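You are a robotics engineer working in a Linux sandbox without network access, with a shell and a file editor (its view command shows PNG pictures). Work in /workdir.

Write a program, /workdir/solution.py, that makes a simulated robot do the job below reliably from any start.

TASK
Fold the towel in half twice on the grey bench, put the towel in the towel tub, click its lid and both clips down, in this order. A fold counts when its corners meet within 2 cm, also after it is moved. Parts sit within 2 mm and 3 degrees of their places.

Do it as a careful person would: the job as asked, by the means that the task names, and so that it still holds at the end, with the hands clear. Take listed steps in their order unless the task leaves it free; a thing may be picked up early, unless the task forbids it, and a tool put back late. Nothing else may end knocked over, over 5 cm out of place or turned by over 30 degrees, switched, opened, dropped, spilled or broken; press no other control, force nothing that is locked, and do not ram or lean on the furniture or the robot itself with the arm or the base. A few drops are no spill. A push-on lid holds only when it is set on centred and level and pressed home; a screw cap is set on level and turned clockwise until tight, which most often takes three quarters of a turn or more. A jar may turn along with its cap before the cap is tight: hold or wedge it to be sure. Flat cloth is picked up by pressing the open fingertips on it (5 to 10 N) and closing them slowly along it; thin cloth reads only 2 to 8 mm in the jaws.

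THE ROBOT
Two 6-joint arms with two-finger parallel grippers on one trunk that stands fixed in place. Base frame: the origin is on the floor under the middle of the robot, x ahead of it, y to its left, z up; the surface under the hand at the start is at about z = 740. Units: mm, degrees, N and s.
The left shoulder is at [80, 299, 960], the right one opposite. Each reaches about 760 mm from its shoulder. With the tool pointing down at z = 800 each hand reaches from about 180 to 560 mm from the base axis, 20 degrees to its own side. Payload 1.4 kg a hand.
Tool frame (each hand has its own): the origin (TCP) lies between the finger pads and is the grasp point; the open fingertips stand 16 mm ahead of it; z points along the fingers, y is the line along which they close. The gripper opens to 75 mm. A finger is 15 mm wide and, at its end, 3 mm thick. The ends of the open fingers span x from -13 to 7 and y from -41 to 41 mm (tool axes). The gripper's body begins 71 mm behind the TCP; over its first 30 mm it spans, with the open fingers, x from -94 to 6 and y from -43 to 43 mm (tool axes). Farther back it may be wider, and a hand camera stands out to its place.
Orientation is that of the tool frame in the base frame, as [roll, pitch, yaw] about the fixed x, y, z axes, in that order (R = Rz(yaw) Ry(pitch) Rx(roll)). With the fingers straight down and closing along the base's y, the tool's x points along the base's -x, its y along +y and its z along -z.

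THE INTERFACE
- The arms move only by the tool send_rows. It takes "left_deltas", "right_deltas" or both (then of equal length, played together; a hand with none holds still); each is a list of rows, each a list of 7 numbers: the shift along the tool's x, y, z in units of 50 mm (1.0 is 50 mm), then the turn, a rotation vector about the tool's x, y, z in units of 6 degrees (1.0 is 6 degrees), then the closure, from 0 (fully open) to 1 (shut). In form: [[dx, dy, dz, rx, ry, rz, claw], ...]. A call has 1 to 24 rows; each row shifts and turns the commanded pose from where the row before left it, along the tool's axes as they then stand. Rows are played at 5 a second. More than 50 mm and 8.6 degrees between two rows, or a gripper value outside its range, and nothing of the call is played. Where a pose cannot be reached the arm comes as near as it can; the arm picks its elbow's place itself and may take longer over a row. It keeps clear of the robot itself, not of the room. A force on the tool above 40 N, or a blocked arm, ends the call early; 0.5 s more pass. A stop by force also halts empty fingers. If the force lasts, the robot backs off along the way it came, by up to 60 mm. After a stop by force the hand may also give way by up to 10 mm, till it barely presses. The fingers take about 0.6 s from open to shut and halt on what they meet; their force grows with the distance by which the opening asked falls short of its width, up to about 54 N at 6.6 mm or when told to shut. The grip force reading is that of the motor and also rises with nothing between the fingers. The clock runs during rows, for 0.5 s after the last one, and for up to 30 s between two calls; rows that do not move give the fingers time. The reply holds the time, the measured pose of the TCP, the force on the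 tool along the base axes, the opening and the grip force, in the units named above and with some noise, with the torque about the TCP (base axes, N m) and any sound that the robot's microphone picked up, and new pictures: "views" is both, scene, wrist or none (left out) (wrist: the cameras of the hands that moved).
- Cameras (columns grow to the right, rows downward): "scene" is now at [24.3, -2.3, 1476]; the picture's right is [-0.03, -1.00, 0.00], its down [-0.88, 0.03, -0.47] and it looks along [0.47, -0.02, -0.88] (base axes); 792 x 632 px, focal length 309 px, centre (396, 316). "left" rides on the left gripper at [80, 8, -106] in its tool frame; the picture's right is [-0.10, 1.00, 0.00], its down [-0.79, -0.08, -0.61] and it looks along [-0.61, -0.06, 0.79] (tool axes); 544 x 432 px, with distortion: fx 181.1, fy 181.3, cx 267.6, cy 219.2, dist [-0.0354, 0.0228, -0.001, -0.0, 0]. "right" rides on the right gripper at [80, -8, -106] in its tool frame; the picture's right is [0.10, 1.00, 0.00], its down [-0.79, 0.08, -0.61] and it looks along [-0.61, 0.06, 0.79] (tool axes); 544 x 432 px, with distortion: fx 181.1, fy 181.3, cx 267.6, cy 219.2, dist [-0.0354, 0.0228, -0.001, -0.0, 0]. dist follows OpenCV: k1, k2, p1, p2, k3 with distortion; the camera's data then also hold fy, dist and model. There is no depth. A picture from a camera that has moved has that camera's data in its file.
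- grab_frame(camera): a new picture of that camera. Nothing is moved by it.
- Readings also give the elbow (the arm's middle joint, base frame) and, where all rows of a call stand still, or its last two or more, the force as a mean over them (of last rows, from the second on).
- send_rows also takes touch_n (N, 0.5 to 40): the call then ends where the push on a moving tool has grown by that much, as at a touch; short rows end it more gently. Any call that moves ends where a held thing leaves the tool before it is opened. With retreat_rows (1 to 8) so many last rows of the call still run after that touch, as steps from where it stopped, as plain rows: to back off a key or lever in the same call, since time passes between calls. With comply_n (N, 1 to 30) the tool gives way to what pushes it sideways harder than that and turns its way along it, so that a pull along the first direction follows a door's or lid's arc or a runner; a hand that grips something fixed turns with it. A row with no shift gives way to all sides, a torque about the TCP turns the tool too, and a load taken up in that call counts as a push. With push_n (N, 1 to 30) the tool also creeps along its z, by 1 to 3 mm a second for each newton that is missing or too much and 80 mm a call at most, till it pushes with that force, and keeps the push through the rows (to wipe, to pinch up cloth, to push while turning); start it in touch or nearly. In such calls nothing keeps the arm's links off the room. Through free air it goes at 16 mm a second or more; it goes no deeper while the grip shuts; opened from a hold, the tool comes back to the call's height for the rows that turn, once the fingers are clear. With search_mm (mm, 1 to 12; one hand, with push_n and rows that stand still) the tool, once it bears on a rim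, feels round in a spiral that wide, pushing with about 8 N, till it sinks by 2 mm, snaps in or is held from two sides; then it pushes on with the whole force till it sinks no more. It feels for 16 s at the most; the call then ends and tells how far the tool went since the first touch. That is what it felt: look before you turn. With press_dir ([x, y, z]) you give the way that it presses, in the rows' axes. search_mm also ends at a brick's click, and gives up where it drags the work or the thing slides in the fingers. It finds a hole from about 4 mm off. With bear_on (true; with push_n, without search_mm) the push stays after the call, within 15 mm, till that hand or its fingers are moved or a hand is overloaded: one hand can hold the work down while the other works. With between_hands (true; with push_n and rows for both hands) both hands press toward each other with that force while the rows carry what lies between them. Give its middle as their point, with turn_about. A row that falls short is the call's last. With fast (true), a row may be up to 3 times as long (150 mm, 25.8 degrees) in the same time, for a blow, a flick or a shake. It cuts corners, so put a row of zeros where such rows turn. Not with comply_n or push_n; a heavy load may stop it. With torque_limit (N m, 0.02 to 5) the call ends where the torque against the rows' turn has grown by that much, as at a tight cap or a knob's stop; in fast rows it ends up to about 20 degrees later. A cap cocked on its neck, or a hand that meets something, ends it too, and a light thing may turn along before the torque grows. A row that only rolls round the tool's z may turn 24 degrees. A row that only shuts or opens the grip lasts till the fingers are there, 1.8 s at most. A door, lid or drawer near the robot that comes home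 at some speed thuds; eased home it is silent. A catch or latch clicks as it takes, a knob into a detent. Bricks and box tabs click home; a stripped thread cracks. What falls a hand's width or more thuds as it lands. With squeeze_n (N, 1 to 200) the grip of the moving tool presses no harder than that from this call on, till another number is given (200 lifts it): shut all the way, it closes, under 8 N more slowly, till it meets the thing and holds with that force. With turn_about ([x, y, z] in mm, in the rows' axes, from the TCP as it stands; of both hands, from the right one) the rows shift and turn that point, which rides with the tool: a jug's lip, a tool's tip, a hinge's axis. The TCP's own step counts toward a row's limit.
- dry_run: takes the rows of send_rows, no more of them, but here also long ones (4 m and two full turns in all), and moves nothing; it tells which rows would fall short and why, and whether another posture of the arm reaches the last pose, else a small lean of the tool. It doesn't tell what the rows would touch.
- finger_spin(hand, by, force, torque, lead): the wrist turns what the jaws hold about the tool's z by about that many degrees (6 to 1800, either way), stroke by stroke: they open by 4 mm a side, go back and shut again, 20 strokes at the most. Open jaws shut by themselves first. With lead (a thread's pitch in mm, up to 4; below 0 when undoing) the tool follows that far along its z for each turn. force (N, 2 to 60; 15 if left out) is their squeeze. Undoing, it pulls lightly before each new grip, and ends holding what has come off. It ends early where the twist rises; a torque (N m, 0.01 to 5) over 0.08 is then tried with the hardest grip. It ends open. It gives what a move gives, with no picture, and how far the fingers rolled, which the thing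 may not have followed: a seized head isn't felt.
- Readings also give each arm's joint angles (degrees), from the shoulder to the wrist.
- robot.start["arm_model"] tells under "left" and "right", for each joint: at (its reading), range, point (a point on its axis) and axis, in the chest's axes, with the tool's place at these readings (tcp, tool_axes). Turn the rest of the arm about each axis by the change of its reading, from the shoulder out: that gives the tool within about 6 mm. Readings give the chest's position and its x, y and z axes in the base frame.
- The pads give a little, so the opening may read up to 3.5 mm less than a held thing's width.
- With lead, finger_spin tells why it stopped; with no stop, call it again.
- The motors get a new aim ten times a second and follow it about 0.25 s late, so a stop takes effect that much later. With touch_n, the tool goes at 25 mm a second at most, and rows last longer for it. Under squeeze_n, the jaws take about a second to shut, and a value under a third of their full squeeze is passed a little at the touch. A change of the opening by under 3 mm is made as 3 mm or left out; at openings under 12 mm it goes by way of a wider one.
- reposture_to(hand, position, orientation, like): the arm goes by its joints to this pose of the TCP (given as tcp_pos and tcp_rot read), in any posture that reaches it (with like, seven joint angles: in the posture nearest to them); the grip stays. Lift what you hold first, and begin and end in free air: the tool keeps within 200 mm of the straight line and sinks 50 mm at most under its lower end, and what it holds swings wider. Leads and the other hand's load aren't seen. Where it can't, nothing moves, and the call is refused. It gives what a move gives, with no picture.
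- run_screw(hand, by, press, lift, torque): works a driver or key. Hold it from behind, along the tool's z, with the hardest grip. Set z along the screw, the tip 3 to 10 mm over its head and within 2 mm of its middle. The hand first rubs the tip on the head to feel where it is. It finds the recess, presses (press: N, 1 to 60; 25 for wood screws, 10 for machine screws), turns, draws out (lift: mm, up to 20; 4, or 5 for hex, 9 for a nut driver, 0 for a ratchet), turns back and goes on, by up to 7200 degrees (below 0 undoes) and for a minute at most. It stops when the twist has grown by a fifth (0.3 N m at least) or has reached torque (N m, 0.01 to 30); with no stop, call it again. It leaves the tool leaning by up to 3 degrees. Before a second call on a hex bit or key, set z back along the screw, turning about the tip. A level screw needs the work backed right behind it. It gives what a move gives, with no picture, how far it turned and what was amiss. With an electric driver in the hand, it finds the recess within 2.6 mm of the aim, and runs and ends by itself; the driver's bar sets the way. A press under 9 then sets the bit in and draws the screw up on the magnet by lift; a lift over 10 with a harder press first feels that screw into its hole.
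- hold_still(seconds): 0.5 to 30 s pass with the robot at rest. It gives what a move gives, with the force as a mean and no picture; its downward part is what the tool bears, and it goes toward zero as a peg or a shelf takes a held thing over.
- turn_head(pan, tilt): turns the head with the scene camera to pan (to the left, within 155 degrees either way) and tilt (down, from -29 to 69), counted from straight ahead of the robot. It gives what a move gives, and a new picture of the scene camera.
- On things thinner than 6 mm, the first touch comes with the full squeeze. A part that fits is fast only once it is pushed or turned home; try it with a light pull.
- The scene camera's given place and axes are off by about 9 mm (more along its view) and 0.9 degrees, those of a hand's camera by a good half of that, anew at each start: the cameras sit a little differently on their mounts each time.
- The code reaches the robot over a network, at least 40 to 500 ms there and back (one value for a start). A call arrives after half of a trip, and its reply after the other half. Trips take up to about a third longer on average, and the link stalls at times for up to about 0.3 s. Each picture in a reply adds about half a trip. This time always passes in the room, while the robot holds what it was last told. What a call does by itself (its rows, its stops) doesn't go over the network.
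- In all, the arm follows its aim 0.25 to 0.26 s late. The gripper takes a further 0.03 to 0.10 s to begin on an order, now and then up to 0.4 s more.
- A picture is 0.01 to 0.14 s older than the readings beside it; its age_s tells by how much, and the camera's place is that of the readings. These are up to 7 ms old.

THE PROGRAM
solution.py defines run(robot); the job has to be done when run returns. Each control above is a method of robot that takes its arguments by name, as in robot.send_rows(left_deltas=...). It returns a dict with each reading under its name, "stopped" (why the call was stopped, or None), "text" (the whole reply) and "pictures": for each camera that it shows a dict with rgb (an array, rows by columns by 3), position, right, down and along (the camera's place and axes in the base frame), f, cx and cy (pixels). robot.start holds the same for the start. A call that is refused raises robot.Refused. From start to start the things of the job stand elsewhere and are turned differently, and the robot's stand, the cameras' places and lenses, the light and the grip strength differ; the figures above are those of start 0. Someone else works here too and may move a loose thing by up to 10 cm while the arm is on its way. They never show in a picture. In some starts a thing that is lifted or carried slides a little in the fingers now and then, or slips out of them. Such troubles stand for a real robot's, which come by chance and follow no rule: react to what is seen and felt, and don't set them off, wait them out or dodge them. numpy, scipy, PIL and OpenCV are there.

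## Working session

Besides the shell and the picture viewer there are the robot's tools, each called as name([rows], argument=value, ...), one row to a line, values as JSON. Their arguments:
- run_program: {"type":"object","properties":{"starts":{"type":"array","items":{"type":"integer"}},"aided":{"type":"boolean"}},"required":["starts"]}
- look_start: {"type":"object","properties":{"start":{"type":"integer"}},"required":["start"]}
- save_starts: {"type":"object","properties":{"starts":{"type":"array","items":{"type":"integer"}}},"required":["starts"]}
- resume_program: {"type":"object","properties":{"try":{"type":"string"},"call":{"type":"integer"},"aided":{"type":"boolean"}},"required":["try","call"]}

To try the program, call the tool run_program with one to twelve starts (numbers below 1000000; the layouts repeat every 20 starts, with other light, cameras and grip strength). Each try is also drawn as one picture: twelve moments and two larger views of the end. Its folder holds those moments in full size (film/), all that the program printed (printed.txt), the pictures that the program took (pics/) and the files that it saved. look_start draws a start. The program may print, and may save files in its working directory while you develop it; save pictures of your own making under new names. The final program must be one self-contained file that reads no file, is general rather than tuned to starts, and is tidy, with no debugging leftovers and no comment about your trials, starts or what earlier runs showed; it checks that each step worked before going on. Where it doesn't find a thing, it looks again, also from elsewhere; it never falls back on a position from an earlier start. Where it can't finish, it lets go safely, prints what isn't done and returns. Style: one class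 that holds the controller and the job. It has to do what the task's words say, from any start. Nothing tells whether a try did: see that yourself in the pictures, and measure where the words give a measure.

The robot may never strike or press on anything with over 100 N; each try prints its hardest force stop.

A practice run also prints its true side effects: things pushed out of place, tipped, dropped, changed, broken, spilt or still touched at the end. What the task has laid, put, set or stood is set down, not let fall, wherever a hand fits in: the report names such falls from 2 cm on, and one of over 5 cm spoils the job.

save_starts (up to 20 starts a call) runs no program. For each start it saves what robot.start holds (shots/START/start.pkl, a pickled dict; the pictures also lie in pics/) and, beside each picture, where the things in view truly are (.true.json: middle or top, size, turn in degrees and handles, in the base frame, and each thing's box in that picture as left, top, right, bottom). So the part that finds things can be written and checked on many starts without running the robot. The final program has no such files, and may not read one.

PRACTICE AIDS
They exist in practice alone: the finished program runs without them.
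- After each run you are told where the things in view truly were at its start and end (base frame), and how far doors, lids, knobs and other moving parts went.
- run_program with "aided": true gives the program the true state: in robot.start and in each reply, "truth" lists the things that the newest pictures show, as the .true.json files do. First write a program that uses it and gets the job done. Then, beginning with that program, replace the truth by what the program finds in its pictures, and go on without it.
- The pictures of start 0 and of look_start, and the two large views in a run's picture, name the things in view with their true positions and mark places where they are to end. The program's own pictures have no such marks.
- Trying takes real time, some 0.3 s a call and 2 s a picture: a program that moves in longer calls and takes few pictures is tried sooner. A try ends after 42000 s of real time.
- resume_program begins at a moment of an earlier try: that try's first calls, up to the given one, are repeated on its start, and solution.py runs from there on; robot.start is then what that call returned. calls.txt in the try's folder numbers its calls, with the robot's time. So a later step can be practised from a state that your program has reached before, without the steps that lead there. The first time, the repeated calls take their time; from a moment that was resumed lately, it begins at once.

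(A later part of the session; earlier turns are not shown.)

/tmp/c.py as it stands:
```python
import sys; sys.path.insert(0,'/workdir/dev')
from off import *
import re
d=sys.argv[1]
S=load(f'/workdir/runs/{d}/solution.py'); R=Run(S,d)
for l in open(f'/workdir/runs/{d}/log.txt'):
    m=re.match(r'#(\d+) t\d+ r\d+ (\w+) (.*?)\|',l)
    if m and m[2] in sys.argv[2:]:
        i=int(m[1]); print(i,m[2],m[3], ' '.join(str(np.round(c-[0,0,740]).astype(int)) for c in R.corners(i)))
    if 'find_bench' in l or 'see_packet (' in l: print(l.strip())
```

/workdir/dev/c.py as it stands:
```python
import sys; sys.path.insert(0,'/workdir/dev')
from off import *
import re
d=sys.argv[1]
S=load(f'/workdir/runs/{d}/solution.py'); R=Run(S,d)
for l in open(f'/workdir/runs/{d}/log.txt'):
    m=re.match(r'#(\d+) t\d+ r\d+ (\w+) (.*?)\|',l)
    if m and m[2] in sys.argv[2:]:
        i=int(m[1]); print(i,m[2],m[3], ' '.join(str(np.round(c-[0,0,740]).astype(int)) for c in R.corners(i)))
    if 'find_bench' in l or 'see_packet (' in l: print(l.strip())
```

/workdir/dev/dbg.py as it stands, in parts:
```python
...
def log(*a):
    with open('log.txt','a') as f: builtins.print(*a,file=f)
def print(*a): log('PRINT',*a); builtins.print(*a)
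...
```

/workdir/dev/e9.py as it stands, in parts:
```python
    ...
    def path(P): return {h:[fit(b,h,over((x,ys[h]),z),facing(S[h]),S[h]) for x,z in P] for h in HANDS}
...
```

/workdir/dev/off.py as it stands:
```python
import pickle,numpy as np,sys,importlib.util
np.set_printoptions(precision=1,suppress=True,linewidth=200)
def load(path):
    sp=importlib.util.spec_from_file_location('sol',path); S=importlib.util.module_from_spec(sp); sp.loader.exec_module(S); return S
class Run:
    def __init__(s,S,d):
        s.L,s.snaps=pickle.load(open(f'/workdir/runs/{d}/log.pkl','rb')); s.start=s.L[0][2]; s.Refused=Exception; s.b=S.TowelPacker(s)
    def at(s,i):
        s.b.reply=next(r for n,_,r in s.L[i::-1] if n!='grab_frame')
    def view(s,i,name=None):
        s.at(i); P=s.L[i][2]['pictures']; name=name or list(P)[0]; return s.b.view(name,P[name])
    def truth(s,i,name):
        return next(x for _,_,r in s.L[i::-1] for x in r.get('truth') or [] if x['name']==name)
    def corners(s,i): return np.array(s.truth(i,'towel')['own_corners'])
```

```bash
cd /workdir/dev && for s in 23 39 36 22; do echo == $s; grep -E "close_clip|slide_tub|>>" ../runs/018_start$s/log.txt | awk '/slide_tub/{f=1} f' | cut -c1-170 | head -44; done
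```

```text
== 23
#90 t196 r1779 slide_tub  l(427 101 75) e7 o15.5 | d 5 4 3 7 x7 c0(365 6.0 749) c3(367 8.0 750) top 760 tub(433 88 769 90 0) lid-tub(0.50 0.00 0.00 0.00 0) clips 100 100
#94 t202 r1802 close_clip  l(430 -17.3 128) e1 o58.1 | 
#95 t207 r1828 close_clip  l(425 -7.1 43) e9 o58.5 | d 5 4 3 7 x8 c0(365 7.0 749) c3(367 10.0 750) top 760 tub(434 90 769 89 0) lid-tub(0.00 0.00 0.50 1.0 0) clips 100 12
#96 t208 r1836 close_clip  l(426 -7.0 45) e6 o50.3 | d 5 4 3 7 x7 c0(365 8.0 749) c3(367 10.0 750) top 760 lid-tub(0.00 0.00 0.50 1.0 0) clips 100 8
#97 t210 r1843 close_clip  l(427 -8.4 47) e5 o44.8 | d 5 4 3 7 x8 c0(365 8.0 749) c3(367 11.0 750) top 760 tub(434 91 769 89 0)
#98 t211 r1851 close_clip  l(427 -10.0 48) e5 o38.5 | d 5 5 3 7 x8 c0(365 9.0 749) c3(367 11.0 751) top 760 tub(434 92 769 89 0)
#99 t212 r1860 close_clip  l(428 -10.3 49) e5 o33.3 | d 5 5 3 7 x8 c0(365 10.0 749) c3(367 12.0 751) top 760
#100 t217 r1876 close_clip  l(428 99 176) e3 o68.1 | lid-tub(0.00 0.00 0.00 1.0 0) clips 100 8
#102 t219 r1882 close_clip  l(429 -14.1 128) e1 o58.1 | 
#104 t225 r1903 close_clip  l(424 -2.6 41) e10 o58.8 | lid-tub(0.00 0.00 0.50 1.0 0) clips 100 8
#105 t227 r1911 close_clip  l(425 -5.0 44) e8 o50.7 | d 5 5 3 7 x8 c0(365 11.0 749) c3(367 13.0 751) top 760 tub(434 94 769 89 0)
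#106 t228 r1920 close_clip  l(425 -4.5 45) e7 o44.8 | d 5 3 4 7 x7 c0(365 13.0 749) c3(368 15.0 751) top 760 tub(434 95 769 89 0)
#107 t229 r1928 close_clip  l(426 -7.6 47) e7 o38.9 | 
#108 t231 r1935 close_clip  l(426 -7.3 48) e5 o32.9 | d 5 3 4 7 x7 c0(365 14.0 749) c3(368 16.0 751) top 760 tub(434 96 769 89 0)
#109 t236 r1952 close_clip  l(428 101 176) e3 o67.7 | d 5 4 4 8 x8 c0(365 14.0 749) c3(368 16.0 751) top 760 lid-tub(0.00 0.00 0.00 1.0 0) clips 100 8
#111 t238 r1959 close_clip  l(430 -11.0 126) e2 o57.0 | 
#113 t245 r1983 close_clip  l(425 -0.09 40) e11 o57.7 | d 5 4 4 7 x8 c0(365 14.0 749) c3(368 16.0 751) top 760 lid-tub(0.00 0.00 0.50 1.0 0) clips 100 8
#114 t246 r1990 close_clip  l(425 -2.2 42) e10 o50.7 | 
#115 t247 r1997 close_clip  l(425 -3.8 44) e9 o44.4 | 
#116 t249 r2003 close_clip  l(426 -5.9 46) e9 o38.5 | 
#117 t250 r2009 close_clip  l(426 -7.3 47) e9 o33.7 | 
#118 t255 r2027 close_clip  l(429 105 177) e2 o67.3 | lid-tub(0.00 0.00 0.00 1.0 0) clips 100 8
== 39
#98 t206 r1935 slide_tub  l(408 93 74) e10 o15.5 | d 5 5 3 8 x8 c0(330 15.0 748) c3(333 16.0 749) top 759 tub(401 93 769 -90 0)
#102 t213 r1963 close_clip  l(405 -24.8 128) e1 o59.0 | 
#103 t218 r1980 close_clip  l(401 -13.8 45) e6 o59.6 | tub(400 94 769 -90 0) lid-tub(0.50 0.00 0.50 0.00 0) clips 100 12
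#104 t220 r1987 close_clip  l(402 -14.9 47) e4 o50.3 | d 5 5 4 9 x9 c0(329 16.0 748) c3(333 17.0 749) top 759 tub(401 94 769 -90 0) lid-tub(0.00 0.00 0.50 0.00 0) clips 1
#105 t221 r1993 close_clip  l(403 -14.9 49) e2 o45.1 | 
#106 t222 r2000 close_clip  l(404 -17.7 51) e3 o38.7 | d 5 6 4 8 x9 c0(329 16.0 748) c3(333 17.0 749) top 759 tub(401 95 769 -90 0)
#107 t224 r2009 close_clip  l(405 -18.3 52) e4 o32.5 | d 5 6 3 8 x9 c0(330 17.0 748) c3(333 18.0 749) top 759 tub(401 96 769 -90 0)
#108 t229 r2026 close_clip  l(407 91 174) e5 o68.4 | lid-tub(0.00 0.00 0.00 0.00 0) clips 100 8
#110 t231 r2031 close_clip  l(403 -26.2 128) e3 o58.4 | 
#112 t238 r2053 close_clip  l(401 -18.6 45) e9 o59.1 | d 5 6 3 8 x9 c0(330 18.0 748) c3(333 19.0 749) top 759 tub(401 97 769 -90 0) lid-tub(0.00 0.00 0.50 0.00 0) clips 1
#113 t239 r2060 close_clip  l(401 -14.6 47) e5 o50.8 | 
#114 t240 r2068 close_clip  l(400 -12.1 47) e4 o45.0 | lid-tub(0.00 0.00 0.50 0.00 0) clips 100 7
#115 t242 r2073 close_clip  l(401 -14.1 49) e3 o39.0 | lid-tub(0.00 0.00 0.50 0.00 0) clips 100 8
#116 t243 r2081 close_clip  l(402 -17.3 51) e5 o32.8 | 
#117 t249 r2104 close_clip  l(406 97 175) e6 o67.8 | d 5 6 3 8 x9 c0(331 25.0 748) c3(334 26.0 749) top 759 tub(402 104 769 -90 0) lid-tub(0.00 0.00 0.00 0.00 0) clips 10
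#119 t251 r2110 close_clip  l(406 -14.5 127) e2 o57.8 | 
#121 t258 r2136 close_clip  l(402 -8.3 44) e8 o58.6 | d 4 5 3 8 x8 c0(331 26.0 748) c3(334 27.0 749) top 759 tub(402 105 769 -90 0) lid-tub(0.50 0.00 0.50 0.00 0) clips 1
#122 t259 r2142 close_clip  l(403 -4.9 46) e5 o50.5 | 
#123 t261 r2151 close_clip  l(402 -3.9 47) e5 o46.2 | d 5 5 3 8 x8 c0(331 26.0 748) c3(334 27.0 749) top 759 lid-tub(0.50 0.00 0.50 0.00 0) clips 100 7
   >> 124 ['heard: click']
#124 t262 r2160 close_clip  l(403 -6.3 48) e4 o39.2 | lid-tub(0.50 0.00 0.50 0.00 0) clips 100 -0
#125 t268 r2181 close_clip  l(408 104 173) e7 o68.2 | lid-tub(0.50 0.00 0.00 0.00 0) clips 100 -0
#127 t270 r2188 close_clip  l(409 222 127) e4 o58.2 | 
#128 t275 r2207 close_clip  l(409 213 45) e8 o58.7 | d 4 5 3 8 x8 c0(331 26.0 748) c3(334 27.0 749) top 759 lid-tub(0.50 0.00 0.50 0.00 0) clips 16 -0
#129 t277 r2214 close_clip  l(408 210 46) e5 o51.9 | d 5 5 3 8 x8 c0(331 26.0 748) c3(334 27.0 749) top 759 lid-tub(0.50 0.00 0.50 0.00 0) clips 6 -0
   >> 130 ['heard: click']
#130 t278 r2222 close_clip  l(409 211 48) e4 o45.5 | lid-tub(0.50 0.00 0.50 0.00 0) clips 0 -0
#131 t283 r2241 close_clip  l(407 103 176) e3 o68.5 | d 5 5 3 8 x9 c0(331 19.0 748) c3(334 21.0 749) top 759 tub(402 99 769 -90 0) lid-tub(0.00 0.00 0.00 0.00 0) clips -0
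#137 t293 r2289 slide_tub  l(613 151 66) e4 o59.5 | d 5 5 3 8 x9 c0(536 70 748) c3(539 71 750) top 759 tub(609 147 769 -92 0) lid-tub(0.50 0.00 1.0 0.00 0) clips -0 -0
== 36
#78 t173 r1702 slide_tub  l(410 177 72) e2 o15.4 | d 4 4 3 7 x7 c0(330 93 749) c3(328 92 751) top 762 tub(395 177 769 -90 0) lid-tub(0.00 0.00 0.50 0.00 0) clips 100 100
#82 t180 r1721 close_clip  l(410 61 131) e3 o57.6 | 
#83 t185 r1742 close_clip  l(408 69 48) e4 o58.3 | d 4 5 3 7 x7 c0(330 93 749) c3(328 92 751) top 762 tub(395 178 769 -90 0) lid-tub(0.00 0.00 0.50 0.00 0) clips 14 100
#84 t187 r1749 close_clip  l(408 72 49) e2 o52.6 | lid-tub(0.00 0.00 0.50 0.00 0) clips 6 100
   >> 85 ['heard: click']
#85 t188 r1756 close_clip  l(408 72 51) e1 o46.4 | d 4 5 3 7 x7 c0(330 93 749) c3(327 92 751) top 762 lid-tub(0.00 0.00 0.50 0.00 0) clips -0 100
#86 t193 r1773 close_clip  l(411 179 179) e2 o68.4 | d 4 5 3 7 x7 c0(330 98 749) c3(328 97 751) top 762 tub(395 183 769 -90 0) lid-tub(0.50 0.00 0.00 0.00 0) clips -0 100
#88 t195 r1779 close_clip  l(412 299 131) e3 o57.4 | 
#89 t200 r1800 close_clip  l(411 293 46) e8 o58.1 | lid-tub(0.50 0.00 0.50 0.00 0) clips -0 23
#90 t202 r1807 close_clip  l(410 291 48) e5 o50.6 | d 4 5 3 7 x7 c0(330 99 749) c3(328 97 751) top 762 lid-tub(0.50 0.00 0.50 0.00 0) clips -0 8
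#91 t203 r1814 close_clip  l(410 289 48) e3 o47.1 | d 4 4 3 7 x7 c0(330 99 749) c3(328 98 751) top 762 lid-tub(0.50 0.00 0.50 0.00 0) clips -0 6
   >> 92 ['heard: click']
#92 t205 r1824 close_clip  l(410 289 50) e3 o40.5 | d 4 5 3 7 x7 c0(330 99 749) c3(328 97 751) top 762 lid-tub(0.50 0.00 0.50 0.00 0) clips -0 -0
#93 t209 r1846 close_clip  l(411 182 180) e2 o68.4 | d 4 5 3 7 x7 c0(330 92 749) c3(328 91 751) top 762 tub(395 177 769 -90 0) lid-tub(0.00 0.00 0.00 0.00 0) clips -0 -0
#99 t220 r1897 slide_tub  l(604 266 70) e1 o59.4 | d 4 5 3 7 x7 c0(529 175 749) c3(527 174 751) top 762 tub(586 265 769 -85 0) lid-tub(0.50 0.50 1.0 0.00 0) clips -0 -0
== 22
#92 t224 r2025 slide_tub  l(407 131 71) e11 o15.4 | d 4 4 6 7 x9 c0(343 44 748) c3(343 38 750) top 762 tub(409 120 769 90 0) lid-tub(0.50 0.00 0.00 0.00 0) clips 99 99
#96 t231 r2049 close_clip  l(411 13.7 130) e2 o57.6 | 
#97 t237 r2074 close_clip  l(408 18.2 45) e8 o58.2 | d 4 4 6 7 x9 c0(343 45 748) c3(343 39 750) top 761 lid-tub(0.50 0.00 0.50 0.00 0) clips 99 25
#98 t238 r2084 close_clip  l(408 21.9 47) e5 o50.9 | lid-tub(0.50 0.00 0.50 0.00 0) clips 99 8
#99 t240 r2092 close_clip  l(408 23.9 47) e5 o46.1 | lid-tub(0.50 0.00 0.50 0.00 0) clips 99 6
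   >> 100 ['heard: click']
#100 t242 r2101 close_clip  l(408 23.6 49) e4 o40.3 | lid-tub(0.50 0.00 0.50 0.00 0) clips 99 0
#101 t246 r2120 close_clip  l(408 127 177) e3 o68.2 | d 4 4 6 7 x8 c0(343 50 748) c3(343 44 750) top 761 tub(409 126 769 90 0) lid-tub(0.50 0.00 0.00 0.00 0) clips 99 -0
#103 t249 r2126 close_clip  l(404 250 130) e2 o58.2 | 
#104 t254 r2144 close_clip  l(402 244 45) e8 o58.9 | lid-tub(0.50 0.00 0.50 0.00 0) clips 15 -0
#105 t256 r2152 close_clip  l(402 242 46) e5 o51.8 | d 4 4 6 7 x9 c0(343 50 748) c3(343 44 750) top 761 lid-tub(0.50 0.00 0.50 0.00 0) clips 6 -0
   >> 106 ['heard: click']
#106 t257 r2160 close_clip  l(402 242 48) e4 o46.1 | lid-tub(0.50 0.00 0.50 0.00 0) clips 0 -0
#107 t262 r2178 close_clip  l(407 134 179) e0 o67.8 | d 3 3 6 7 x8 c0(343 45 748) c3(343 39 750) top 761 tub(409 121 769 90 0) lid-tub(-0.50 0.00 0.00 0.00 0) clips 0 -0
#113 t272 r2219 slide_tub  l(557 124 71) e3 o59.5 | d 4 3 6 7 x8 c0(493 29.0 748) c3(494 23.0 750) top 761 tub(558 107 769 92 0)
```

```bash
cd /workdir/dev && cat > cl.py <<'E'
import sys,re,pickle,numpy as np,glob
np.set_printoptions(precision=1,suppress=True,linewidth=200)
for d in sys.argv[1:]:
    L,_=pickle.load(open(f'/workdir/runs/{d}/log.pkl','rb')); print(d)
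    for l in open(f'/workdir/runs/{d}/log.txt'):
        m=re.match(r'#(\d+) t\d+ r\d+ close_clip +(.*?)\|',l)
        if m:
            i=int(m[1]); r=L[i][2]; T={x['name']:x for x in r.get('truth') or []}
            if r['left_tcp_pos'][2]<830: print(i,m[2],'F',np.array(r['left_wrist_force']),'g',r['left_grip_force'],'rot',np.array(r['left_tcp_rot']),'q',np.array(r['left_joint angles']).round(0),[T[k]['now'] for k in('left tub clip','right tub clip') if k in T])
E
python3 cl.py 018_start23 018_start39 018_start36 018_start22; python3 - <<'E'
import pickle
L,_=pickle.load(open('/workdir/runs/018_start23/log.pkl','rb'))
for x in L[99][2]['truth']:
    if 'clip' in x['name'] or 'lid' in x['name']: print(x)
E
```

```text
018_start23
95 l(425 -7.1 43) e9 o58.5  F [-0.2 -0.6 14.4] g 3.1 rot [149.1  35.5 162.8] q [ 55.  60.   0.  62.  52. 135.  46.] [99.9, 12.1]
96 l(426 -7.0 45) e6 o50.3  F [ 0.6 -0.8 13.8] g 3.1 rot [148.7  35.5 162.4] q [ 55.  60.   0.  62.  52. 136.  45.] [99.9, 8.4]
97 l(427 -8.4 47) e5 o44.8  F [ 0.9 -1.3 15.7] g 3.1 rot [149.   35.9 162.2] q [ 55.  59.   0.  63.  51. 136.  45.] [99.9, 8.5]
98 l(427 -10.0 48) e5 o38.5  F [-0.4  0.5 15.2] g 3.3 rot [149.2  36.2 162.4] q [ 55.  59.   0.  62.  51. 136.  45.] [99.9, 8.5]
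99 l(428 -10.3 49) e5 o33.3  F [-2.   1.1 16.3] g 4.0 rot [149.2  36.2 162.2] q [ 55.  59.   0.  62.  51. 136.  45.] [99.9, 8.4]
104 l(424 -2.6 41) e10 o58.8  F [ 0.   1.5 17.8] g 4.2 rot [148.   34.5 161.6] q [ 55.  60.   0.  63.  51. 135.  44.] [99.9, 8.4]
105 l(425 -5.0 44) e8 o50.7  F [ 0.4 -1.5 18.3] g 3.9 rot [148.7  34.9 161.6] q [ 55.  59.   0.  64.  51. 135.  44.] [99.9, 8.5]
106 l(425 -4.5 45) e7 o44.8  F [ 0.7 -0.9 17.8] g 5.6 rot [148.1  35.  161.5] q [ 55.  59.   0.  63.  52. 136.  44.] [99.8, 8.0]
107 l(426 -7.6 47) e7 o38.9  F [-1.2 -0.4 18.8] g 4.0 rot [148.6  36.  161.7] q [ 56.  59.   0.  63.  51. 136.  45.] [99.8, 8.5]
108 l(426 -7.3 48) e5 o32.9  F [ 0.  -1.9 19.6] g 5.4 rot [148.6  36.1 161.6] q [ 56.  59.   0.  64.  50. 136.  44.] [99.8, 8.2]
113 l(425 -0.09 40) e11 o57.7  F [-0.7 -1.5 21.7] g 4.4 rot [148.7  34.4 161.8] q [ 55.  59.   0.  65.  50. 135.  44.] [99.8, 8.5]
114 l(425 -2.2 42) e10 o50.7  F [ 1.  -1.5 21.9] g 4.6 rot [149.1  34.7 161.8] q [ 55.  58.   0.  65.  50. 135.  44.] [99.8, 8.5]
115 l(425 -3.8 44) e9 o44.4  F [ 0.6 -2.2 23. ] g 4.6 rot [149.   35.2 161.9] q [ 55.  58.   0.  65.  50. 135.  44.] [99.8, 8.4]
116 l(426 -5.9 46) e9 o38.5  F [-0.1 -1.9 22.5] g 4.5 rot [149.5  35.6 162. ] q [ 55.  58.   0.  65.  49. 135.  44.] [99.8, 8.5]
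117 l(426 -7.3 47) e9 o33.7  F [ 0.1 -1.8 23. ] g 5.6 rot [149.4  36.  162.1] q [ 55.  58.   0.  65.  50. 135.  44.] [99.8, 8.3]
018_start39
103 l(401 -13.8 45) e6 o59.6  F [-0.2  1.5 16.5] g 3.2 rot [145.3  32.5 160.5] q [ 56.  57.   0.  68.  54. 136.  47.] [99.8, 12.3]
104 l(402 -14.9 47) e4 o50.3  F [ 0.4 -0.2 15.9] g 3.4 rot [145.4  32.8 160.3] q [ 56.  57.   0.  68.  54. 136.  47.] [99.8, 8.4]
105 l(403 -14.9 49) e2 o45.1  F [-1.5 -0.3 16.6] g 4.9 rot [145.   33.1 160.3] q [ 57.  57.   0.  68.  54. 137.  47.] [99.8, 7.8]
106 l(404 -17.7 51) e3 o38.7  F [ 0.6 -1.4 16. ] g 3.9 rot [145.3  33.9 160.5] q [ 57.  57.   0.  68.  54. 137.  47.] [99.8, 8.4]
107 l(405 -18.3 52) e4 o32.5  F [ 0.2 -2.7 17.7] g 4.1 rot [145.3  34.1 160.1] q [ 57.  57.   0.  68.  53. 137.  47.] [99.8, 8.4]
112 l(401 -18.6 45) e9 o59.1  F [ 0.7 -6.  20.1] g 3.0 rot [147.6  31.1 163.2] q [ 56.  59.   0.  64.  57. 134.  48.] [99.8, 8.4]
113 l(401 -14.6 47) e5 o50.8  F [-0.5 -0.8 19.9] g 3.6 rot [145.9  31.  162.3] q [ 56.  59.   0.  64.  58. 135.  48.] [99.8, 8.4]
114 l(400 -12.1 47) e4 o45.0  F [-0.2 -2.4 19.7] g 6.9 rot [145.1  30.7 161.6] q [ 56.  59.   0.  64.  59. 135.  48.] [99.8, 7.4]
115 l(401 -14.1 49) e3 o39.0  F [-2.9 -0.1 19.4] g 5.8 rot [145.7  31.2 161.9] q [ 56.  59.   0.  64.  58. 135.  48.] [99.8, 7.9]
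116 l(402 -17.3 51) e5 o32.8  F [-0.3 -2.1 20.7] g 4.3 rot [146.   31.6 162.2] q [ 56.  59.   0.  63.  59. 135.  48.] [99.8, 8.4]
121 l(402 -8.3 44) e8 o58.6  F [-0.1 -1.2 22.9] g 5.0 rot [147.1  30.2 162.7] q [ 55.  57.   0.  67.  56. 134.  47.] [99.7, 8.4]
122 l(403 -4.9 46) e5 o50.5  F [ 0.1 -2.8 24. ] g 4.9 rot [146.   30.6 162.1] q [ 55.  57.   0.  68.  55. 134.  47.] [99.7, 8.4]
123 l(402 -3.9 47) e5 o46.2  F [ 0.2 -1.4 23.9] g 9.6 rot [145.6  30.2 161.8] q [ 55.  57.   0.  68.  56. 134.  47.] [99.7, 6.9]
124 l(403 -6.3 48) e4 o39.2  F [-0.6 -0.7 24.5] g 5.9 rot [145.7  30.9 161.7] q [ 55.  57.   0.  68.  56. 135.  47.] [99.7, -0.0]
128 l(409 213 45) e8 o58.7  F [-0.1  1.2 15.2] g 2.9 rot [-150.1    7.  -172.2] q [ -1.  30.   0. 115.  24.  61.   8.] [16.1, -0.0]
129 l(408 210 46) e5 o51.9  F [-0.7  0.5 14.4] g 12.6 rot [-149.3    6.8 -172.1] q [ -0.  30.   0. 115.  24.  60.   8.] [6.2, -0.0]
130 l(409 211 48) e4 o45.5  F [-1.2 -0.5 16.3] g 8.5 rot [-149.4    6.9 -172. ] q [ -0.  30.   0. 115.  24.  61.   9.] [0.2, -0.0]
018_start36
83 l(408 69 48) e4 o58.3  F [-0.1 -1.1 15.7] g 2.9 rot [146.9  14.8 166. ] q [ 45.  52.   0.  76.  60. 125.  38.] [13.7, 99.7]
84 l(408 72 49) e2 o52.6  F [-0.6 -1.9 15.6] g 11.9 rot [146.4  14.6 165.7] q [ 45.  52.   0.  76.  60. 126.  38.] [5.9, 99.7]
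85 l(408 72 51) e1 o46.4  F [ 0.4 -1.  15.8] g 14.7 rot [146.2  14.5 165.6] q [ 45.  52.   0.  76.  60. 126.  38.] [-0.0, 99.7]
89 l(411 293 46) e8 o58.1  F [ 0.8  0.7 14.4] g 2.7 rot [-150.3    5.9 -176.8] q [-13.  34.   0. 108.  38.  60. -11.] [-0.0, 23.2]
90 l(410 291 48) e5 o50.6  F [ 1.1  1.1 13.9] g 3.3 rot [-149.5    5.8 -176.5] q [-13.  34.   0. 108.  38.  59. -11.] [-0.0, 8.5]
91 l(410 289 48) e3 o47.1  F [-0.1  1.4 15.1] g 15.0 rot [-148.9    5.9 -176.4] q [-13.  34.   0. 108.  38.  58. -11.] [-0.0, 6.2]
92 l(410 289 50) e3 o40.5  F [ 0.5  0.8 16.1] g 11.2 rot [-148.9    5.8 -176.4] q [-13.  34.   0. 108.  38.  58. -11.] [-0.0, -0.0]
018_start22
97 l(408 18.2 45) e8 o58.2  F [ 2.2 -5.5 13.9] g 2.9 rot [150.2  27.6 164.8] q [ 53.  56.   0.  69.  55. 130.  45.] [99.2, 25.4]
98 l(408 21.9 47) e5 o50.9  F [ 0.9 -0.3 15.8] g 3.3 rot [149.   27.5 164.1] q [ 53.  56.   0.  69.  55. 130.  45.] [99.2, 8.4]
99 l(408 23.9 47) e5 o46.1  F [-0.2  0.4 15.2] g 11.2 rot [148.5  27.1 163.7] q [ 53.  56.   0.  69.  56. 131.  44.] [99.2, 6.1]
100 l(408 23.6 49) e4 o40.3  F [ 0.7 -1.4 15.3] g 9.9 rot [148.4  27.2 163.9] q [ 53.  56.   0.  68.  56. 131.  45.] [99.2, 0.4]
104 l(402 244 45) e8 o58.9  F [-0.9  1.  14. ] g 3.0 rot [-149.4   11.2 -174.8] q [ -4.  29.   0. 116.  23.  60.   1.] [15.3, -0.0]
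105 l(402 242 46) e5 o51.8  F [ 1.   0.  14.5] g 10.4 rot [-148.8   11.  -174.6] q [ -4.  29.   0. 116.  23.  59.   2.] [6.4, -0.0]
106 l(402 242 48) e4 o46.1  F [ 0.4  1.3 13.6] g 10.9 rot [-148.5   10.9 -174.4] q [ -4.  29.   0. 115.  24.  59.   2.] [0.5, -0.0]
{'name': 'blue tub lid', 'centre': [434.0, 92.0, 808.0], 'size': [234.0, 218.0, 37.0], 'yaw': -90.0, 'tilt': 0, 'foot_top_z': [789.0, 826.0]}
{'name': 'right tub clip', 'centre': [433.0, -30.0, 786.0], 'handles': [[433.0, -32.0, 773.0]], 'moves': 'turns', 'axis': [-1.0, 0.01, 0.0], 'pivot': [433.0, -27.0, 799.0], 'now': 8.4, 'shut_open': [0.0, 100.0]}
{'name': 'left tub clip', 'centre': [435.0, 225.0, 803.0], 'handles': [[435.0, 237.0, 805.0]], 'moves': 'turns', 'axis': [1.0, -0.01, 0.0], 'pivot': [435.0, 211.0, 800.0], 'now': 99.9, 'shut_open': [0.0, 100.0]}
```

```bash
cd /workdir/dev && echo 35; cut -c1-200 ../runs/018_start35/log.txt | head -50; echo 39; cut -c1-200 ../runs/018_start39/log.txt | head -60
```

```text
35
#1 t4 r14 park  l(260 560 240) e0 o75.1 r(260 -561 241) e2 o75.1 | d 281 295 353 352 x457 c0(375 -332 743) c3(372 21.0 741) top 764 tub(696 251 769 6.0 0) lid(430 184 750 -84 0) clips 100 100
    refine (scene (lid) 0.82)(455 190 -0.00 0.00 0.00 96)
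    refine (scene (tub) 0.67)(720 255 5.9)
    refine (left (lid towel) 0.75)(446 182 -0.00 -0.01 0.01 95)
    refine (right (lid towel) 0.81)(443 181 -0.00 -0.00 0.01 95)
#3 t11 r39 hover  l(529 -28.1 54) e3 o40.1 r(523 -303 54) e3 o40.1 | 
    refine (left (towel) 0.49)
    refine (right (towel) 0.45)
    see_side (left 294)
    see_side (right 284)
    find_bench_end ((521 -360 740) -1.2)
#6 t16 r62 smooth  r(409 -228 75) e4 o74.8 | 
#7 t21 r115 smooth  r(377 -230 29.0) e3 o74.8 | d 296 294 356 351 x463 c0(337 -335 744) c3(354 21.0 741) top 747
#8 t25 r130 hover  l(528 -27.4 51) e1 o40.1 r(503 -302 53) e2 o39.8 | 
    see_side (left 293)
    see_side (right 299)
#11 t29 r197 press  l(515 -33 5.7) e5 o39.8 r(491 -308 2.5) e3 o39.8 | d 296 292 356 353 x464 c0(337 -335 744) c3(355 21.0 741) top 748
    see_side (left 175)
    halves (left (122 53) 40)
    see_side (right 300)
    halves (right (153 148) 40)
#14 t32 r278 press  l(532 -35 5.8) e5 o39.8 | d 296 293 357 352 x464 c0(337 -335 744) c3(355 22.0 741) top 749
    see_side (left 201)
    halves (left (119 81) 40)
#16 t36 r349 press  l(551 -38 6.4) e6 o40.1 | d 296 294 357 351 x464 c0(337 -335 744) c3(355 22.0 741) top 747
    see_side (left 169)
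    halves (left (98 71) 40)
#18 t46 r555 pinch  l(550 -37 5.2) e5 o2.0 r(493 -309 2.6) e2 o2.0 | d 261 261 358 357 x444 c0(358 -338 744) c3(369 20.0 741) top 760
    see_side (left 145)
    halves (left (83 62) 2.0)
    see_side (right 264)
    halves (right (133 131) 2.0)
#21 t50 r634 release  l(549 -36 47) e5 o55.4 | d 258 292 355 357 x452 c0(360 -344 744) c3(346 11.0 741) top 758
PRINT Stopped: the left hand cannot reach [554. -25. 791.]. Not done: fold the towel once, fold it again, put it in the tub, click the lid on, click both clips down, slide the tub back.
#22 t52 r691 release  l(549 -35 130) e3 o75.1 | 
#23 t58 r802 park  l(260 561 241) e2 o75.1 | 
#24 t59 r831 give_up  r(493 -309 4.4) e2 o2.0 | 
#25 t62 r864 release  r(491 -309 78) e5 o75.1 | d 274 294 357 353 x456 c0(362 -349 744) c3(344 8.0 741) top 756
#26 t67 r878 park  r(260 -560 241) e1 o75.1 | 
END d 274 294 357 353 x456 c0(362 -349 744) c3(344 8.0 741) top 756 tub(696 251 769 6.0 0) lid(430 184 750 -84 0) clips 100 100
39
#1 t4 r14 park  l(259 560 239) e1 o75.0 r(257 -559 241) e3 o75.0 | d 280 295 353 351 x456 c0(233 -372 743) c3(218 -19.0 741) top 764 tub(620 154 769 -92 0) lid(356 150 750 -92 0) clips 100 100
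    refine (scene (lid) 0.82)(365 145 -0.00 -0.00 0.00 88)
    refine (scene (tub) 0.52)(631 152 88)
    refine (left (lid towel) 0.70)(363 141 -0.00 -0.00 0.00 89)
    refine (right (lid towel) 0.84)(358 146 0.00 -0.01 0.00 88)
#3 t11 r45 hover  l(368 -61 54) e3 o40.0 r(374 -333 55) e4 o39.0 | 
    refine (left (towel) 0.55)
    refine (right (towel) 0.45)
    see_side (left 291)
    see_side (right 281)
    find_bench_end ((374 -405 740) -0.50)
   >> 6 ['right hand out of reach: row 6 (row 6: the arm would meet the other arm; short by 8.0 mm and 5.0 degrees)']
   >> 7 ['right hand out of reach: row 1 (row 1: the arm would meet the other arm; short by 13.0 mm and 9.0 degrees)']
   >> 8 ['right hand out of reach: row 1 (row 1: the arm would meet the other arm; short by 13.0 mm and 9.0 degrees)']
   >> 9 ['right hand out of reach: row 1 (row 1: the arm would meet the other arm; short by 12.0 mm and 9.0 degrees)']
   >> 10 ['right hand out of reach: row 1 (row 1: the arm would meet the other arm; short by 12.0 mm and 9.0 degrees)']
   >> 11 ['right hand out of reach: row 1 (row 1: the arm would meet the other arm; short by 13.0 mm and 9.0 degrees)']
   >> 12 ['right hand out of reach: row 1 (row 1: the arm would meet the other arm; short by 13.0 mm and 9.0 degrees)']
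   >> 13 ['right hand out of reach: row 1 (row 1: the arm would meet the other arm; short by 13.0 mm and 9.0 degrees)']
   >> 14 ['right hand out of reach: row 1 (row 1: the arm would meet the other arm; short by 13.0 mm and 9.0 degrees)']
   >> 15 ['right hand out of reach: row 1 (row 1: the arm would meet the other arm; short by 14.0 mm and 9.0 degrees)']
   >> 16 ['right hand out of reach: row 1 (row 1: the arm would meet the other arm; short by 16.0 mm and 9.0 degrees)']
   >> 17 ['right hand out of reach: row 1 (row 1: the arm would meet the other arm; short by 14.0 mm and 9.0 degrees)']
   >> 18 ['right hand out of reach: row 1 (row 1: the arm would meet the other arm; short by 15.0 mm and 9.0 degrees)']
#18 t28 r108 smooth  r(405 -313 130) e0 o75.0 | 
   >> 19 ['right hand out of reach: row 1 (row 1: the arm would meet the other arm; short by 13.0 mm and 0.0 degrees)']
#21 t35 r189 smooth  r(517 -261 25.7) e6 o75.0 | d 296 294 353 356 x464 c0(259 -381 743) c3(228 -29.0 741) top 747
   >> 22 ['right hand out of reach: row 5 (row 5: the arm would meet the other arm; short by 18.0 mm and 3.0 degrees)']
#23 t39 r200 hover  l(372 -57 51) e0 o40.0 r(392 -334 52) e3 o39.8 | 
    see_side (left 290)
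    see_side (right 296)
#26 t42 r234 press  l(381 -56 1.3) e1 o40.0 r(402 -336 1.9) e2 o39.8 | d 296 295 353 356 x464 c0(259 -381 743) c3(227 -29.0 741) top 747
    see_side (left 291)
    halves (left (146 146) 40)
    see_side (right 297)
    halves (right (150 148) 40)
   >> 29 ['stopped in row 12 (right hand): the held thing left the tool']
#30 t53 r466 pinch  l(380 -56 0.66) e2 o2.0 r(402 -336 1.7) e1 o1.9 | d 265 262 356 358 x446 c0(277 -383 744) c3(242 -28.0 741) top 759
    see_side (left 259)
    halves (left (129 130) 2.0)
    see_side (right 266)
    halves (right (133 133) 1.9)
#33 t58 r585 first_fold  l(298 -83 148) e7 o2.0 r(296 -364 151) e4 o1.9 | d 11 4 351 350 x353 c0(303 -396 753) c3(284 -45 750) top 902
#34 t62 r686 first_fold  l(471 -86 10.6) e3 o2.0 r(466 -363 7.4) e3 o1.9 | d 7 7 355 355 x360 c0(336 -399 744) c3(333 -44 742) top 770
#35 t65 r735 first_fold  l(500 -84 53) e7 o30.0 r(495 -362 53) e8 o29.9 | d 7 6 357 356 x361 c0(335 -399 744) c3(333 -42 742) top 754
    towel_end (left ((410 -38 741) 146))
    towel_end (right ((404 -404 741) 148))
#38 t70 r752 second_fold  l(299 328 177) e3 o75.0 | 
#39 t74 r765 pinch_hem  r(410 -53 55) e5 o55.9 | 
#41 t78 r799 press  r(407 -56 4.1) e4 o55.8 | 
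#42 t88 r1009 pinch  r(406 -60 4.2) e4 o4.4 | d 6 9 356 355 x359 c0(333 -388 744) c3(342 -32 742) top 766
    pinch_hem (((406 -60 740) 28.1) 4.4)
#44 t93 r1124 second_fold  r(402 -264 112) e4 o4.2 | d 7 7 194 190 x192 c0(332 -387 744) c3(345 -228 855) top 874
#46 t97 r1187 second_fold  r(399 -361 9.3) e2 o4.1 | d 6 11 56 52 x55 c0(333 -385 744) c3(341 -334 766) top 773
#47 t101 r1228 second_fold  r(398 -414 65) e6 o36.1 | d 7 8 6 13 x12 c0(331 -424 737) c3(335 -428 740) top 753
#48 t103 r1236 see_packet  r(422 -298 112) e2 o74.5 | 
    see_packet ((330 481) (-31 151))(152 182)
#50 t106 r1244 slide_packet  r(400 -363 20.7) e3 o74.5 | 
#51 t109 r1276 slide_packet  r(397 -354 24.1) e7 o74.5 | d 6 6 6 10 x10 c0(331 -417 742) c3(335 -421 744) top 757
#52 t111 r1282 see_packet  r(426 -345 107) e3 o74.5 | 
```

```bash
cd /workdir/dev && python3 - <<'E'
import json,numpy as np
np.set_printoptions(precision=0,suppress=True,linewidth=200)
for n in range(20):
    T={x['name']:x for x in json.load(open(f'/workdir/shots/{n}/pics/000_scene.true.json'))['things']}
    c=np.array(T['towel']['own_corners'])[:,:2]; b=T['grey bench']
    print(n,'bench near %.0f end %.0f yaw %.0f'%(b['top'][0]-280,b['top'][1]-650,b['yaw']),'c',*c,'sides %.0f %.0f'%(np.linalg.norm(c[0]-c[1]),np.linalg.norm(c[2]-c[3])),'lid',np.array(T['blue tub lid']['centre'][:2]),'tub',np.array(T['towel tub']['centre'][:2]))
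print(b); print([ (k,v.get('centre'),v.get('size')) for k,v in T.items()])
E
```

```text
0 bench near 189 end -300 yaw -90 c [ 247. -282.] [ 527. -281.] [538.  70.] [243.  71.] sides 280 295 lid [340. 230.] tub [608. 284.]
1 bench near 189 end -300 yaw -90 c [ 247. -282.] [ 527. -281.] [538.  70.] [243.  71.] sides 280 295 lid [337. 254.] tub [600. 241.]
2 bench near 139 end -400 yaw -90 c [ 197. -382.] [ 477. -381.] [488. -30.] [193. -29.] sides 280 295 lid [284. 181.] tub [569. 120.]
3 bench near 239 end -400 yaw -90 c [ 319. -388.] [ 600. -389.] [613. -38.] [318. -35.] sides 281 295 lid [389. 155.] tub [652. 154.]
4 bench near 189 end -350 yaw -90 c [ 247. -332.] [ 527. -331.] [538.  20.] [243.  21.] sides 280 295 lid [336. 170.] tub [599. 161.]
5 bench near 239 end -250 yaw -90 c [ 253. -208.] [ 532. -227.] [568. 123.] [273. 145.] sides 280 296 lid [380. 329.] tub [672. 378.]
6 bench near 189 end -350 yaw -90 c [ 247. -332.] [ 527. -331.] [538.  20.] [243.  21.] sides 280 295 lid [332. 173.] tub [614. 160.]
7 bench near 189 end -350 yaw -90 c [ 247. -332.] [ 527. -331.] [538.  20.] [243.  21.] sides 280 295 lid [339. 156.] tub [595. 138.]
8 bench near 189 end -350 yaw -90 c [ 268. -286.] [ 549. -289.] [564.  62.] [269.  67.] sides 281 295 lid [335. 210.] tub [602. 266.]
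9 bench near 239 end -250 yaw -90 c [ 327. -210.] [ 607. -221.] [634. 129.] [339. 143.] sides 280 295 lid [384. 353.] tub [657. 331.]
10 bench near 189 end -350 yaw -90 c [ 258. -343.] [ 539. -343.] [550.   8.] [255.  10.] sides 281 295 lid [340. 162.] tub [584. 193.]
11 bench near 239 end -350 yaw -90 c [ 324. -340.] [ 605. -330.] [604.  22.] [309.  13.] sides 281 295 lid [387. 178.] tub [653. 190.]
12 bench near 189 end -300 yaw -90 c [ 204. -270.] [ 483. -292.] [522.  57.] [228.  82.] sides 280 295 lid [350. 229.] tub [602. 313.]
13 bench near 239 end -250 yaw -90 c [ 252. -199.] [ 532. -215.] [564. 135.] [270. 153.] sides 280 295 lid [387. 296.] tub [643. 328.]
14 bench near 239 end -350 yaw -90 c [ 266. -321.] [ 546. -330.] [569.  21.] [274.  32.] sides 280 295 lid [380. 209.] tub [643. 203.]
15 bench near 289 end -350 yaw -90 c [ 375. -332.] [ 656. -332.] [667.  20.] [372.  21.] sides 281 295 lid [429. 185.] tub [696. 251.]
16 bench near 189 end -300 yaw -90 c [ 253. -294.] [ 534. -292.] [543.  59.] [248.  59.] sides 281 295 lid [336. 231.] tub [600. 267.]
17 bench near 189 end -400 yaw -90 c [ 268. -328.] [ 547. -357.] [594.  -9.] [301.  23.] sides 281 295 lid [346. 156.] tub [607. 186.]
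18 bench near 239 end -200 yaw -90 c [ 305. -170.] [ 585. -190.] [621. 160.] [327. 182.] sides 281 295 lid [390. 349.] tub [646. 409.]
19 bench near 189 end -400 yaw -90 c [ 233. -372.] [ 513. -362.] [513. -11.] [218. -19.] sides 280 295 lid [355. 149.] tub [620. 154.]
{'name': 'grey bench', 'top': [469.0, 250.0, 740.0], 'size': [1280.0, 540.0], 'yaw': -90.0}
[('towel', [370.0, -190.0, 742.0], None), ('grey bench', None, [1280.0, 540.0]), ('towel tub', [620.0, 154.0, 769.0], [226.0, 210.0, 58.0]), ('blue tub lid', [355.0, 149.0, 758.0], [234.0, 218.0, 37.0]), ('right tub clip', [351.0, 17.0, 754.0], None), ('left tub clip', [359.0, 282.0, 754.0], None), ('crumpled t-shirt', [372.0, 445.0, 770.0], None)]
```

```bash
cd /workdir/dev && python3 c.py 018_start30 first_fold pinch second_fold see_packet slide_packet take_packet lay_packet | cut -c1-190; grep -E "pinch_hem \(|towel_end" ../runs/018_start30/log.txt; python3 - <<'E'
import sys,re,glob; sys.path.insert(0,'/workdir/dev')
from off import *
for d in sorted(glob.glob('/workdir/runs/01[68]_start*')):
    L,_=pickle.load(open(d+'/log.pkl','rb'))
    def truth(i,name): return next(x for _,_,r in L[i::-1] for x in r.get('truth') or [] if x['name']==name)
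    ye=truth(0,'grey bench')['top'][1]-650
    txt=open(d+'/log.txt').read()
    b=re.search(r'find_bench_end \(\((\S+) (\S+) \S+ (\S+)\)',txt)
    tp=re.findall(r'#(\d+) t\d+ r\d+ take_packet +r\((\S+) (\S+) (\S+)\) e\d+ o(\S+)',txt)
    sp=re.findall(r'see_packet \(\(\S+ \S+ \((\S+) (\S+)\)\)',txt)
    sf=re.findall(r'#(\d+) t\d+ r\d+ second_fold +r\((\S+) (\S+) (\S+)\)',txt)
    fl=re.findall(r'pinch_hem \(\(\(.*?\) (\S+)\)',txt)
    if len(tp)<3: continue
    c=np.array(truth(int(tp[0][0]),'towel')['own_corners']); c2=np.array(truth(int(sf[-1][0]),'towel')['own_corners']); c1=np.array(truth(int(sf[-2][0]),'towel')['own_corners'])
    est=float(b[2])+np.tan(np.radians(float(b[3])))*(float(tp[2][1])-float(b[1]))
    print(d[-11:].strip('/'),'benchErr %.0f'%(est-ye),'flap',fl[-1],'pre',(c1[:,1]-ye).round(),'tip %.0f'%(float(sf[-2][2])-ye),'fold',(c2[:,1]-ye).round(),'slid',(c[:,1]-ye).round(),'seen',sp[-1],'tip %.0f z %s'%(float(tp[2][2])-ye,tp[2][3]),'o',tp[2][4],tp[-1][4],len(tp))
E
```

```text
find_bench_end ((401 -356 740) -0.25)
58 pinch  l(422 -39 0.50) e3 o2.0 r(433 -314 1.8) e3 o2.0  [ 306 -360    4] [ 568 -340    1] [541  17   1] [282  -3   1]
61 first_fold  l(295 -46 153) e3 o2.0 r(295 -319 155) e2 o2.0  [ 300 -356   17] [ 308 -353   19] [292  -1  13] [287  -3  13]
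62 first_fold  l(467 -48 11.1) e5 o2.0 r(467 -318 10.3) e4 o2.0  [ 337 -359    5] [ 346 -358    1] [333  -1   1] [327  -3   2]
63 first_fold  l(499 -46 57) e3 o29.6 r(495 -320 57) e5 o29.6  [ 336 -359    5] [ 345 -358    1] [330  -1   1] [324  -3   2]
66 second_fold  l(302 329 179) e3 o74.9  [ 336 -359    5] [ 345 -358    1] [330  -1   1] [324  -3   2]
70 pinch  r(404 -25.4 4.3) e5 o4.7  [ 334 -352    5] [ 342 -351    1] [339   5   1] [332   3   2]
72 second_fold  r(405 -228 115) e2 o4.7  [ 334 -352    5] [ 342 -351    1] [ 345 -195  116] [ 341 -195  120]
74 second_fold  r(405 -326 13.1) e2 o4.7  [ 334 -350    5] [ 342 -349    1] [ 347 -300   16] [ 341 -303   21]
75 second_fold  r(404 -378 67) e4 o36.7  [ 334 -351    5] [ 341 -350    1] [ 345 -359   14] [ 341 -365    6]
76 see_packet  r(424 -264 114) e4 o74.9  [ 334 -351    5] [ 341 -350    1] [ 345 -359   14] [ 341 -365    6]
see_packet ((330 489) (-17.9 172))(159 190)
83 take_packet  r(389 -393 3.5) e2 o74.9  [ 334 -351    5] [ 341 -350    1] [ 345 -359   14] [ 341 -365    6]
84 take_packet  r(389 -359 -0.67) e2 o24.2  [ 334 -351    5] [ 341 -350    1] [ 345 -360    8] [ 341 -365    5]
85 take_packet  r(390 -355 6.5) e7 o3.5  [ 335 -355    7] [ 342 -353    1] [ 347 -362   17] [ 344 -366   14]
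86 take_packet  r(392 -266 255) e2 o3.5  [ 329 -267  250] [ 355 -282   36] [ 340 -252  262] [ 336 -257  265]
94 lay_packet  r(376 -77 259) e2 o3.5  [305 -78 253] [ 342 -100   43] [316 -65 264] [312 -69 267]
97 lay_packet  r(381 -196 17.5) e7 o3.5  [ 314 -196   16] [ 329 -107    7] [ 328 -200   33] [ 325 -204   29]
99 lay_packet  r(376 -212 99) e2 o29.6  [ 314 -204    6] [ 329 -112    7] [ 326 -216    8] [ 322 -218    7]
    towel_end (left ((405 -2.0 741) 146))
    towel_end (right ((405 -366 741) 147))
    pinch_hem (((404 -25.4 740) 27.4) 4.7)
018_start22 benchErr 6 flap 27.3 pre [ 8.  9. 56. 55.] tip 45 fold [-14. -13. -27. -29.] slid [ -5.  -4. -17. -21.] seen ('-23.1', '163') tip 7 z 6.8 o 4.5 4.5 4
018_start23 benchErr 3 flap 30 pre [ 7. 11. 62. 58.] tip 41 fold [-25. -20. -24. -27.] slid [-18. -13. -14. -20.] seen ('-23.5', '162') tip 3 z 6.7 o 7.0 4.4 4
018_start25 benchErr -5 flap 32 pre [14. 15. 84. 82.] tip 55 fold [-5. -4.  2. -5.] slid [-1.  0.  6. -1.] seen ('-19.4', '170') tip -6 z 6.0 o 4.6 4.4 4
018_start27 benchErr -4 flap 31 pre [-1.  0. 63. 61.] tip 39 fold [-25. -22. -23. -25.] slid [-22. -20. -16. -21.] seen ('-23.2', '155') tip -5 z 4.2 o 6.9 4.8 4
018_start28 benchErr -3 flap 28.6 pre [ 5.  7. 69. 66.] tip 44 fold [ -9.  -8.  -5. -12.] slid [ -9.  -8.  -5. -12.] seen ('-17.3', '165') tip -5 z 6.8 o 4.8 4.8 4
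018_start29 benchErr 9 flap 32 pre [13. 18. 71. 65.] tip 54 fold [ -4.   1.  -3. -12.] slid [ -4.   1.  -3. -12.] seen ('-19.2', '170') tip 8 z 7.7 o 4.2 4.2 4
018_start30 benchErr -6 flap 27.4 pre [ 0.  1. 50. 47.] tip 24 fold [ -1.   0.  -9. -15.] slid [ -1.   0.  -9. -15.] seen ('-17.9', '172') tip -5 z 6.5 o 3.5 3.5 4
018_start33 benchErr -5 flap 30 pre [ 6.  7. 71. 69.] tip 46 fold [-12. -11.  -7. -15.] slid [-12. -11.  -7. -15.] seen ('-19.1', '162') tip -7 z 5.8 o 4.7 4.6 4
018_start34 benchErr 0 flap 28.4 pre [11. 13. 70. 67.] tip 47 fold [-13. -11.  -9. -15.] slid [-13. -11.  -9. -15.] seen ('-20.8', '162') tip -1 z 6.5 o 4.8 4.5 4
018_start36 benchErr -4 flap 28.9 pre [ 9. 11. 62. 59.] tip 37 fold [ 3.  5.  2. -3.] slid [-17. -14. -18. -22.] seen ('-22.5', '163') tip -7 z 1.8 o 6.6 4.6 4
018_start39 benchErr -5 flap 28.1 pre [15. 19. 68. 66.] tip 39 fold [-24. -19. -25. -28.] slid [-15. -11. -15. -19.] seen ('-21.9', '161') tip -5 z 4.9 o 4.8 4.7 4
```

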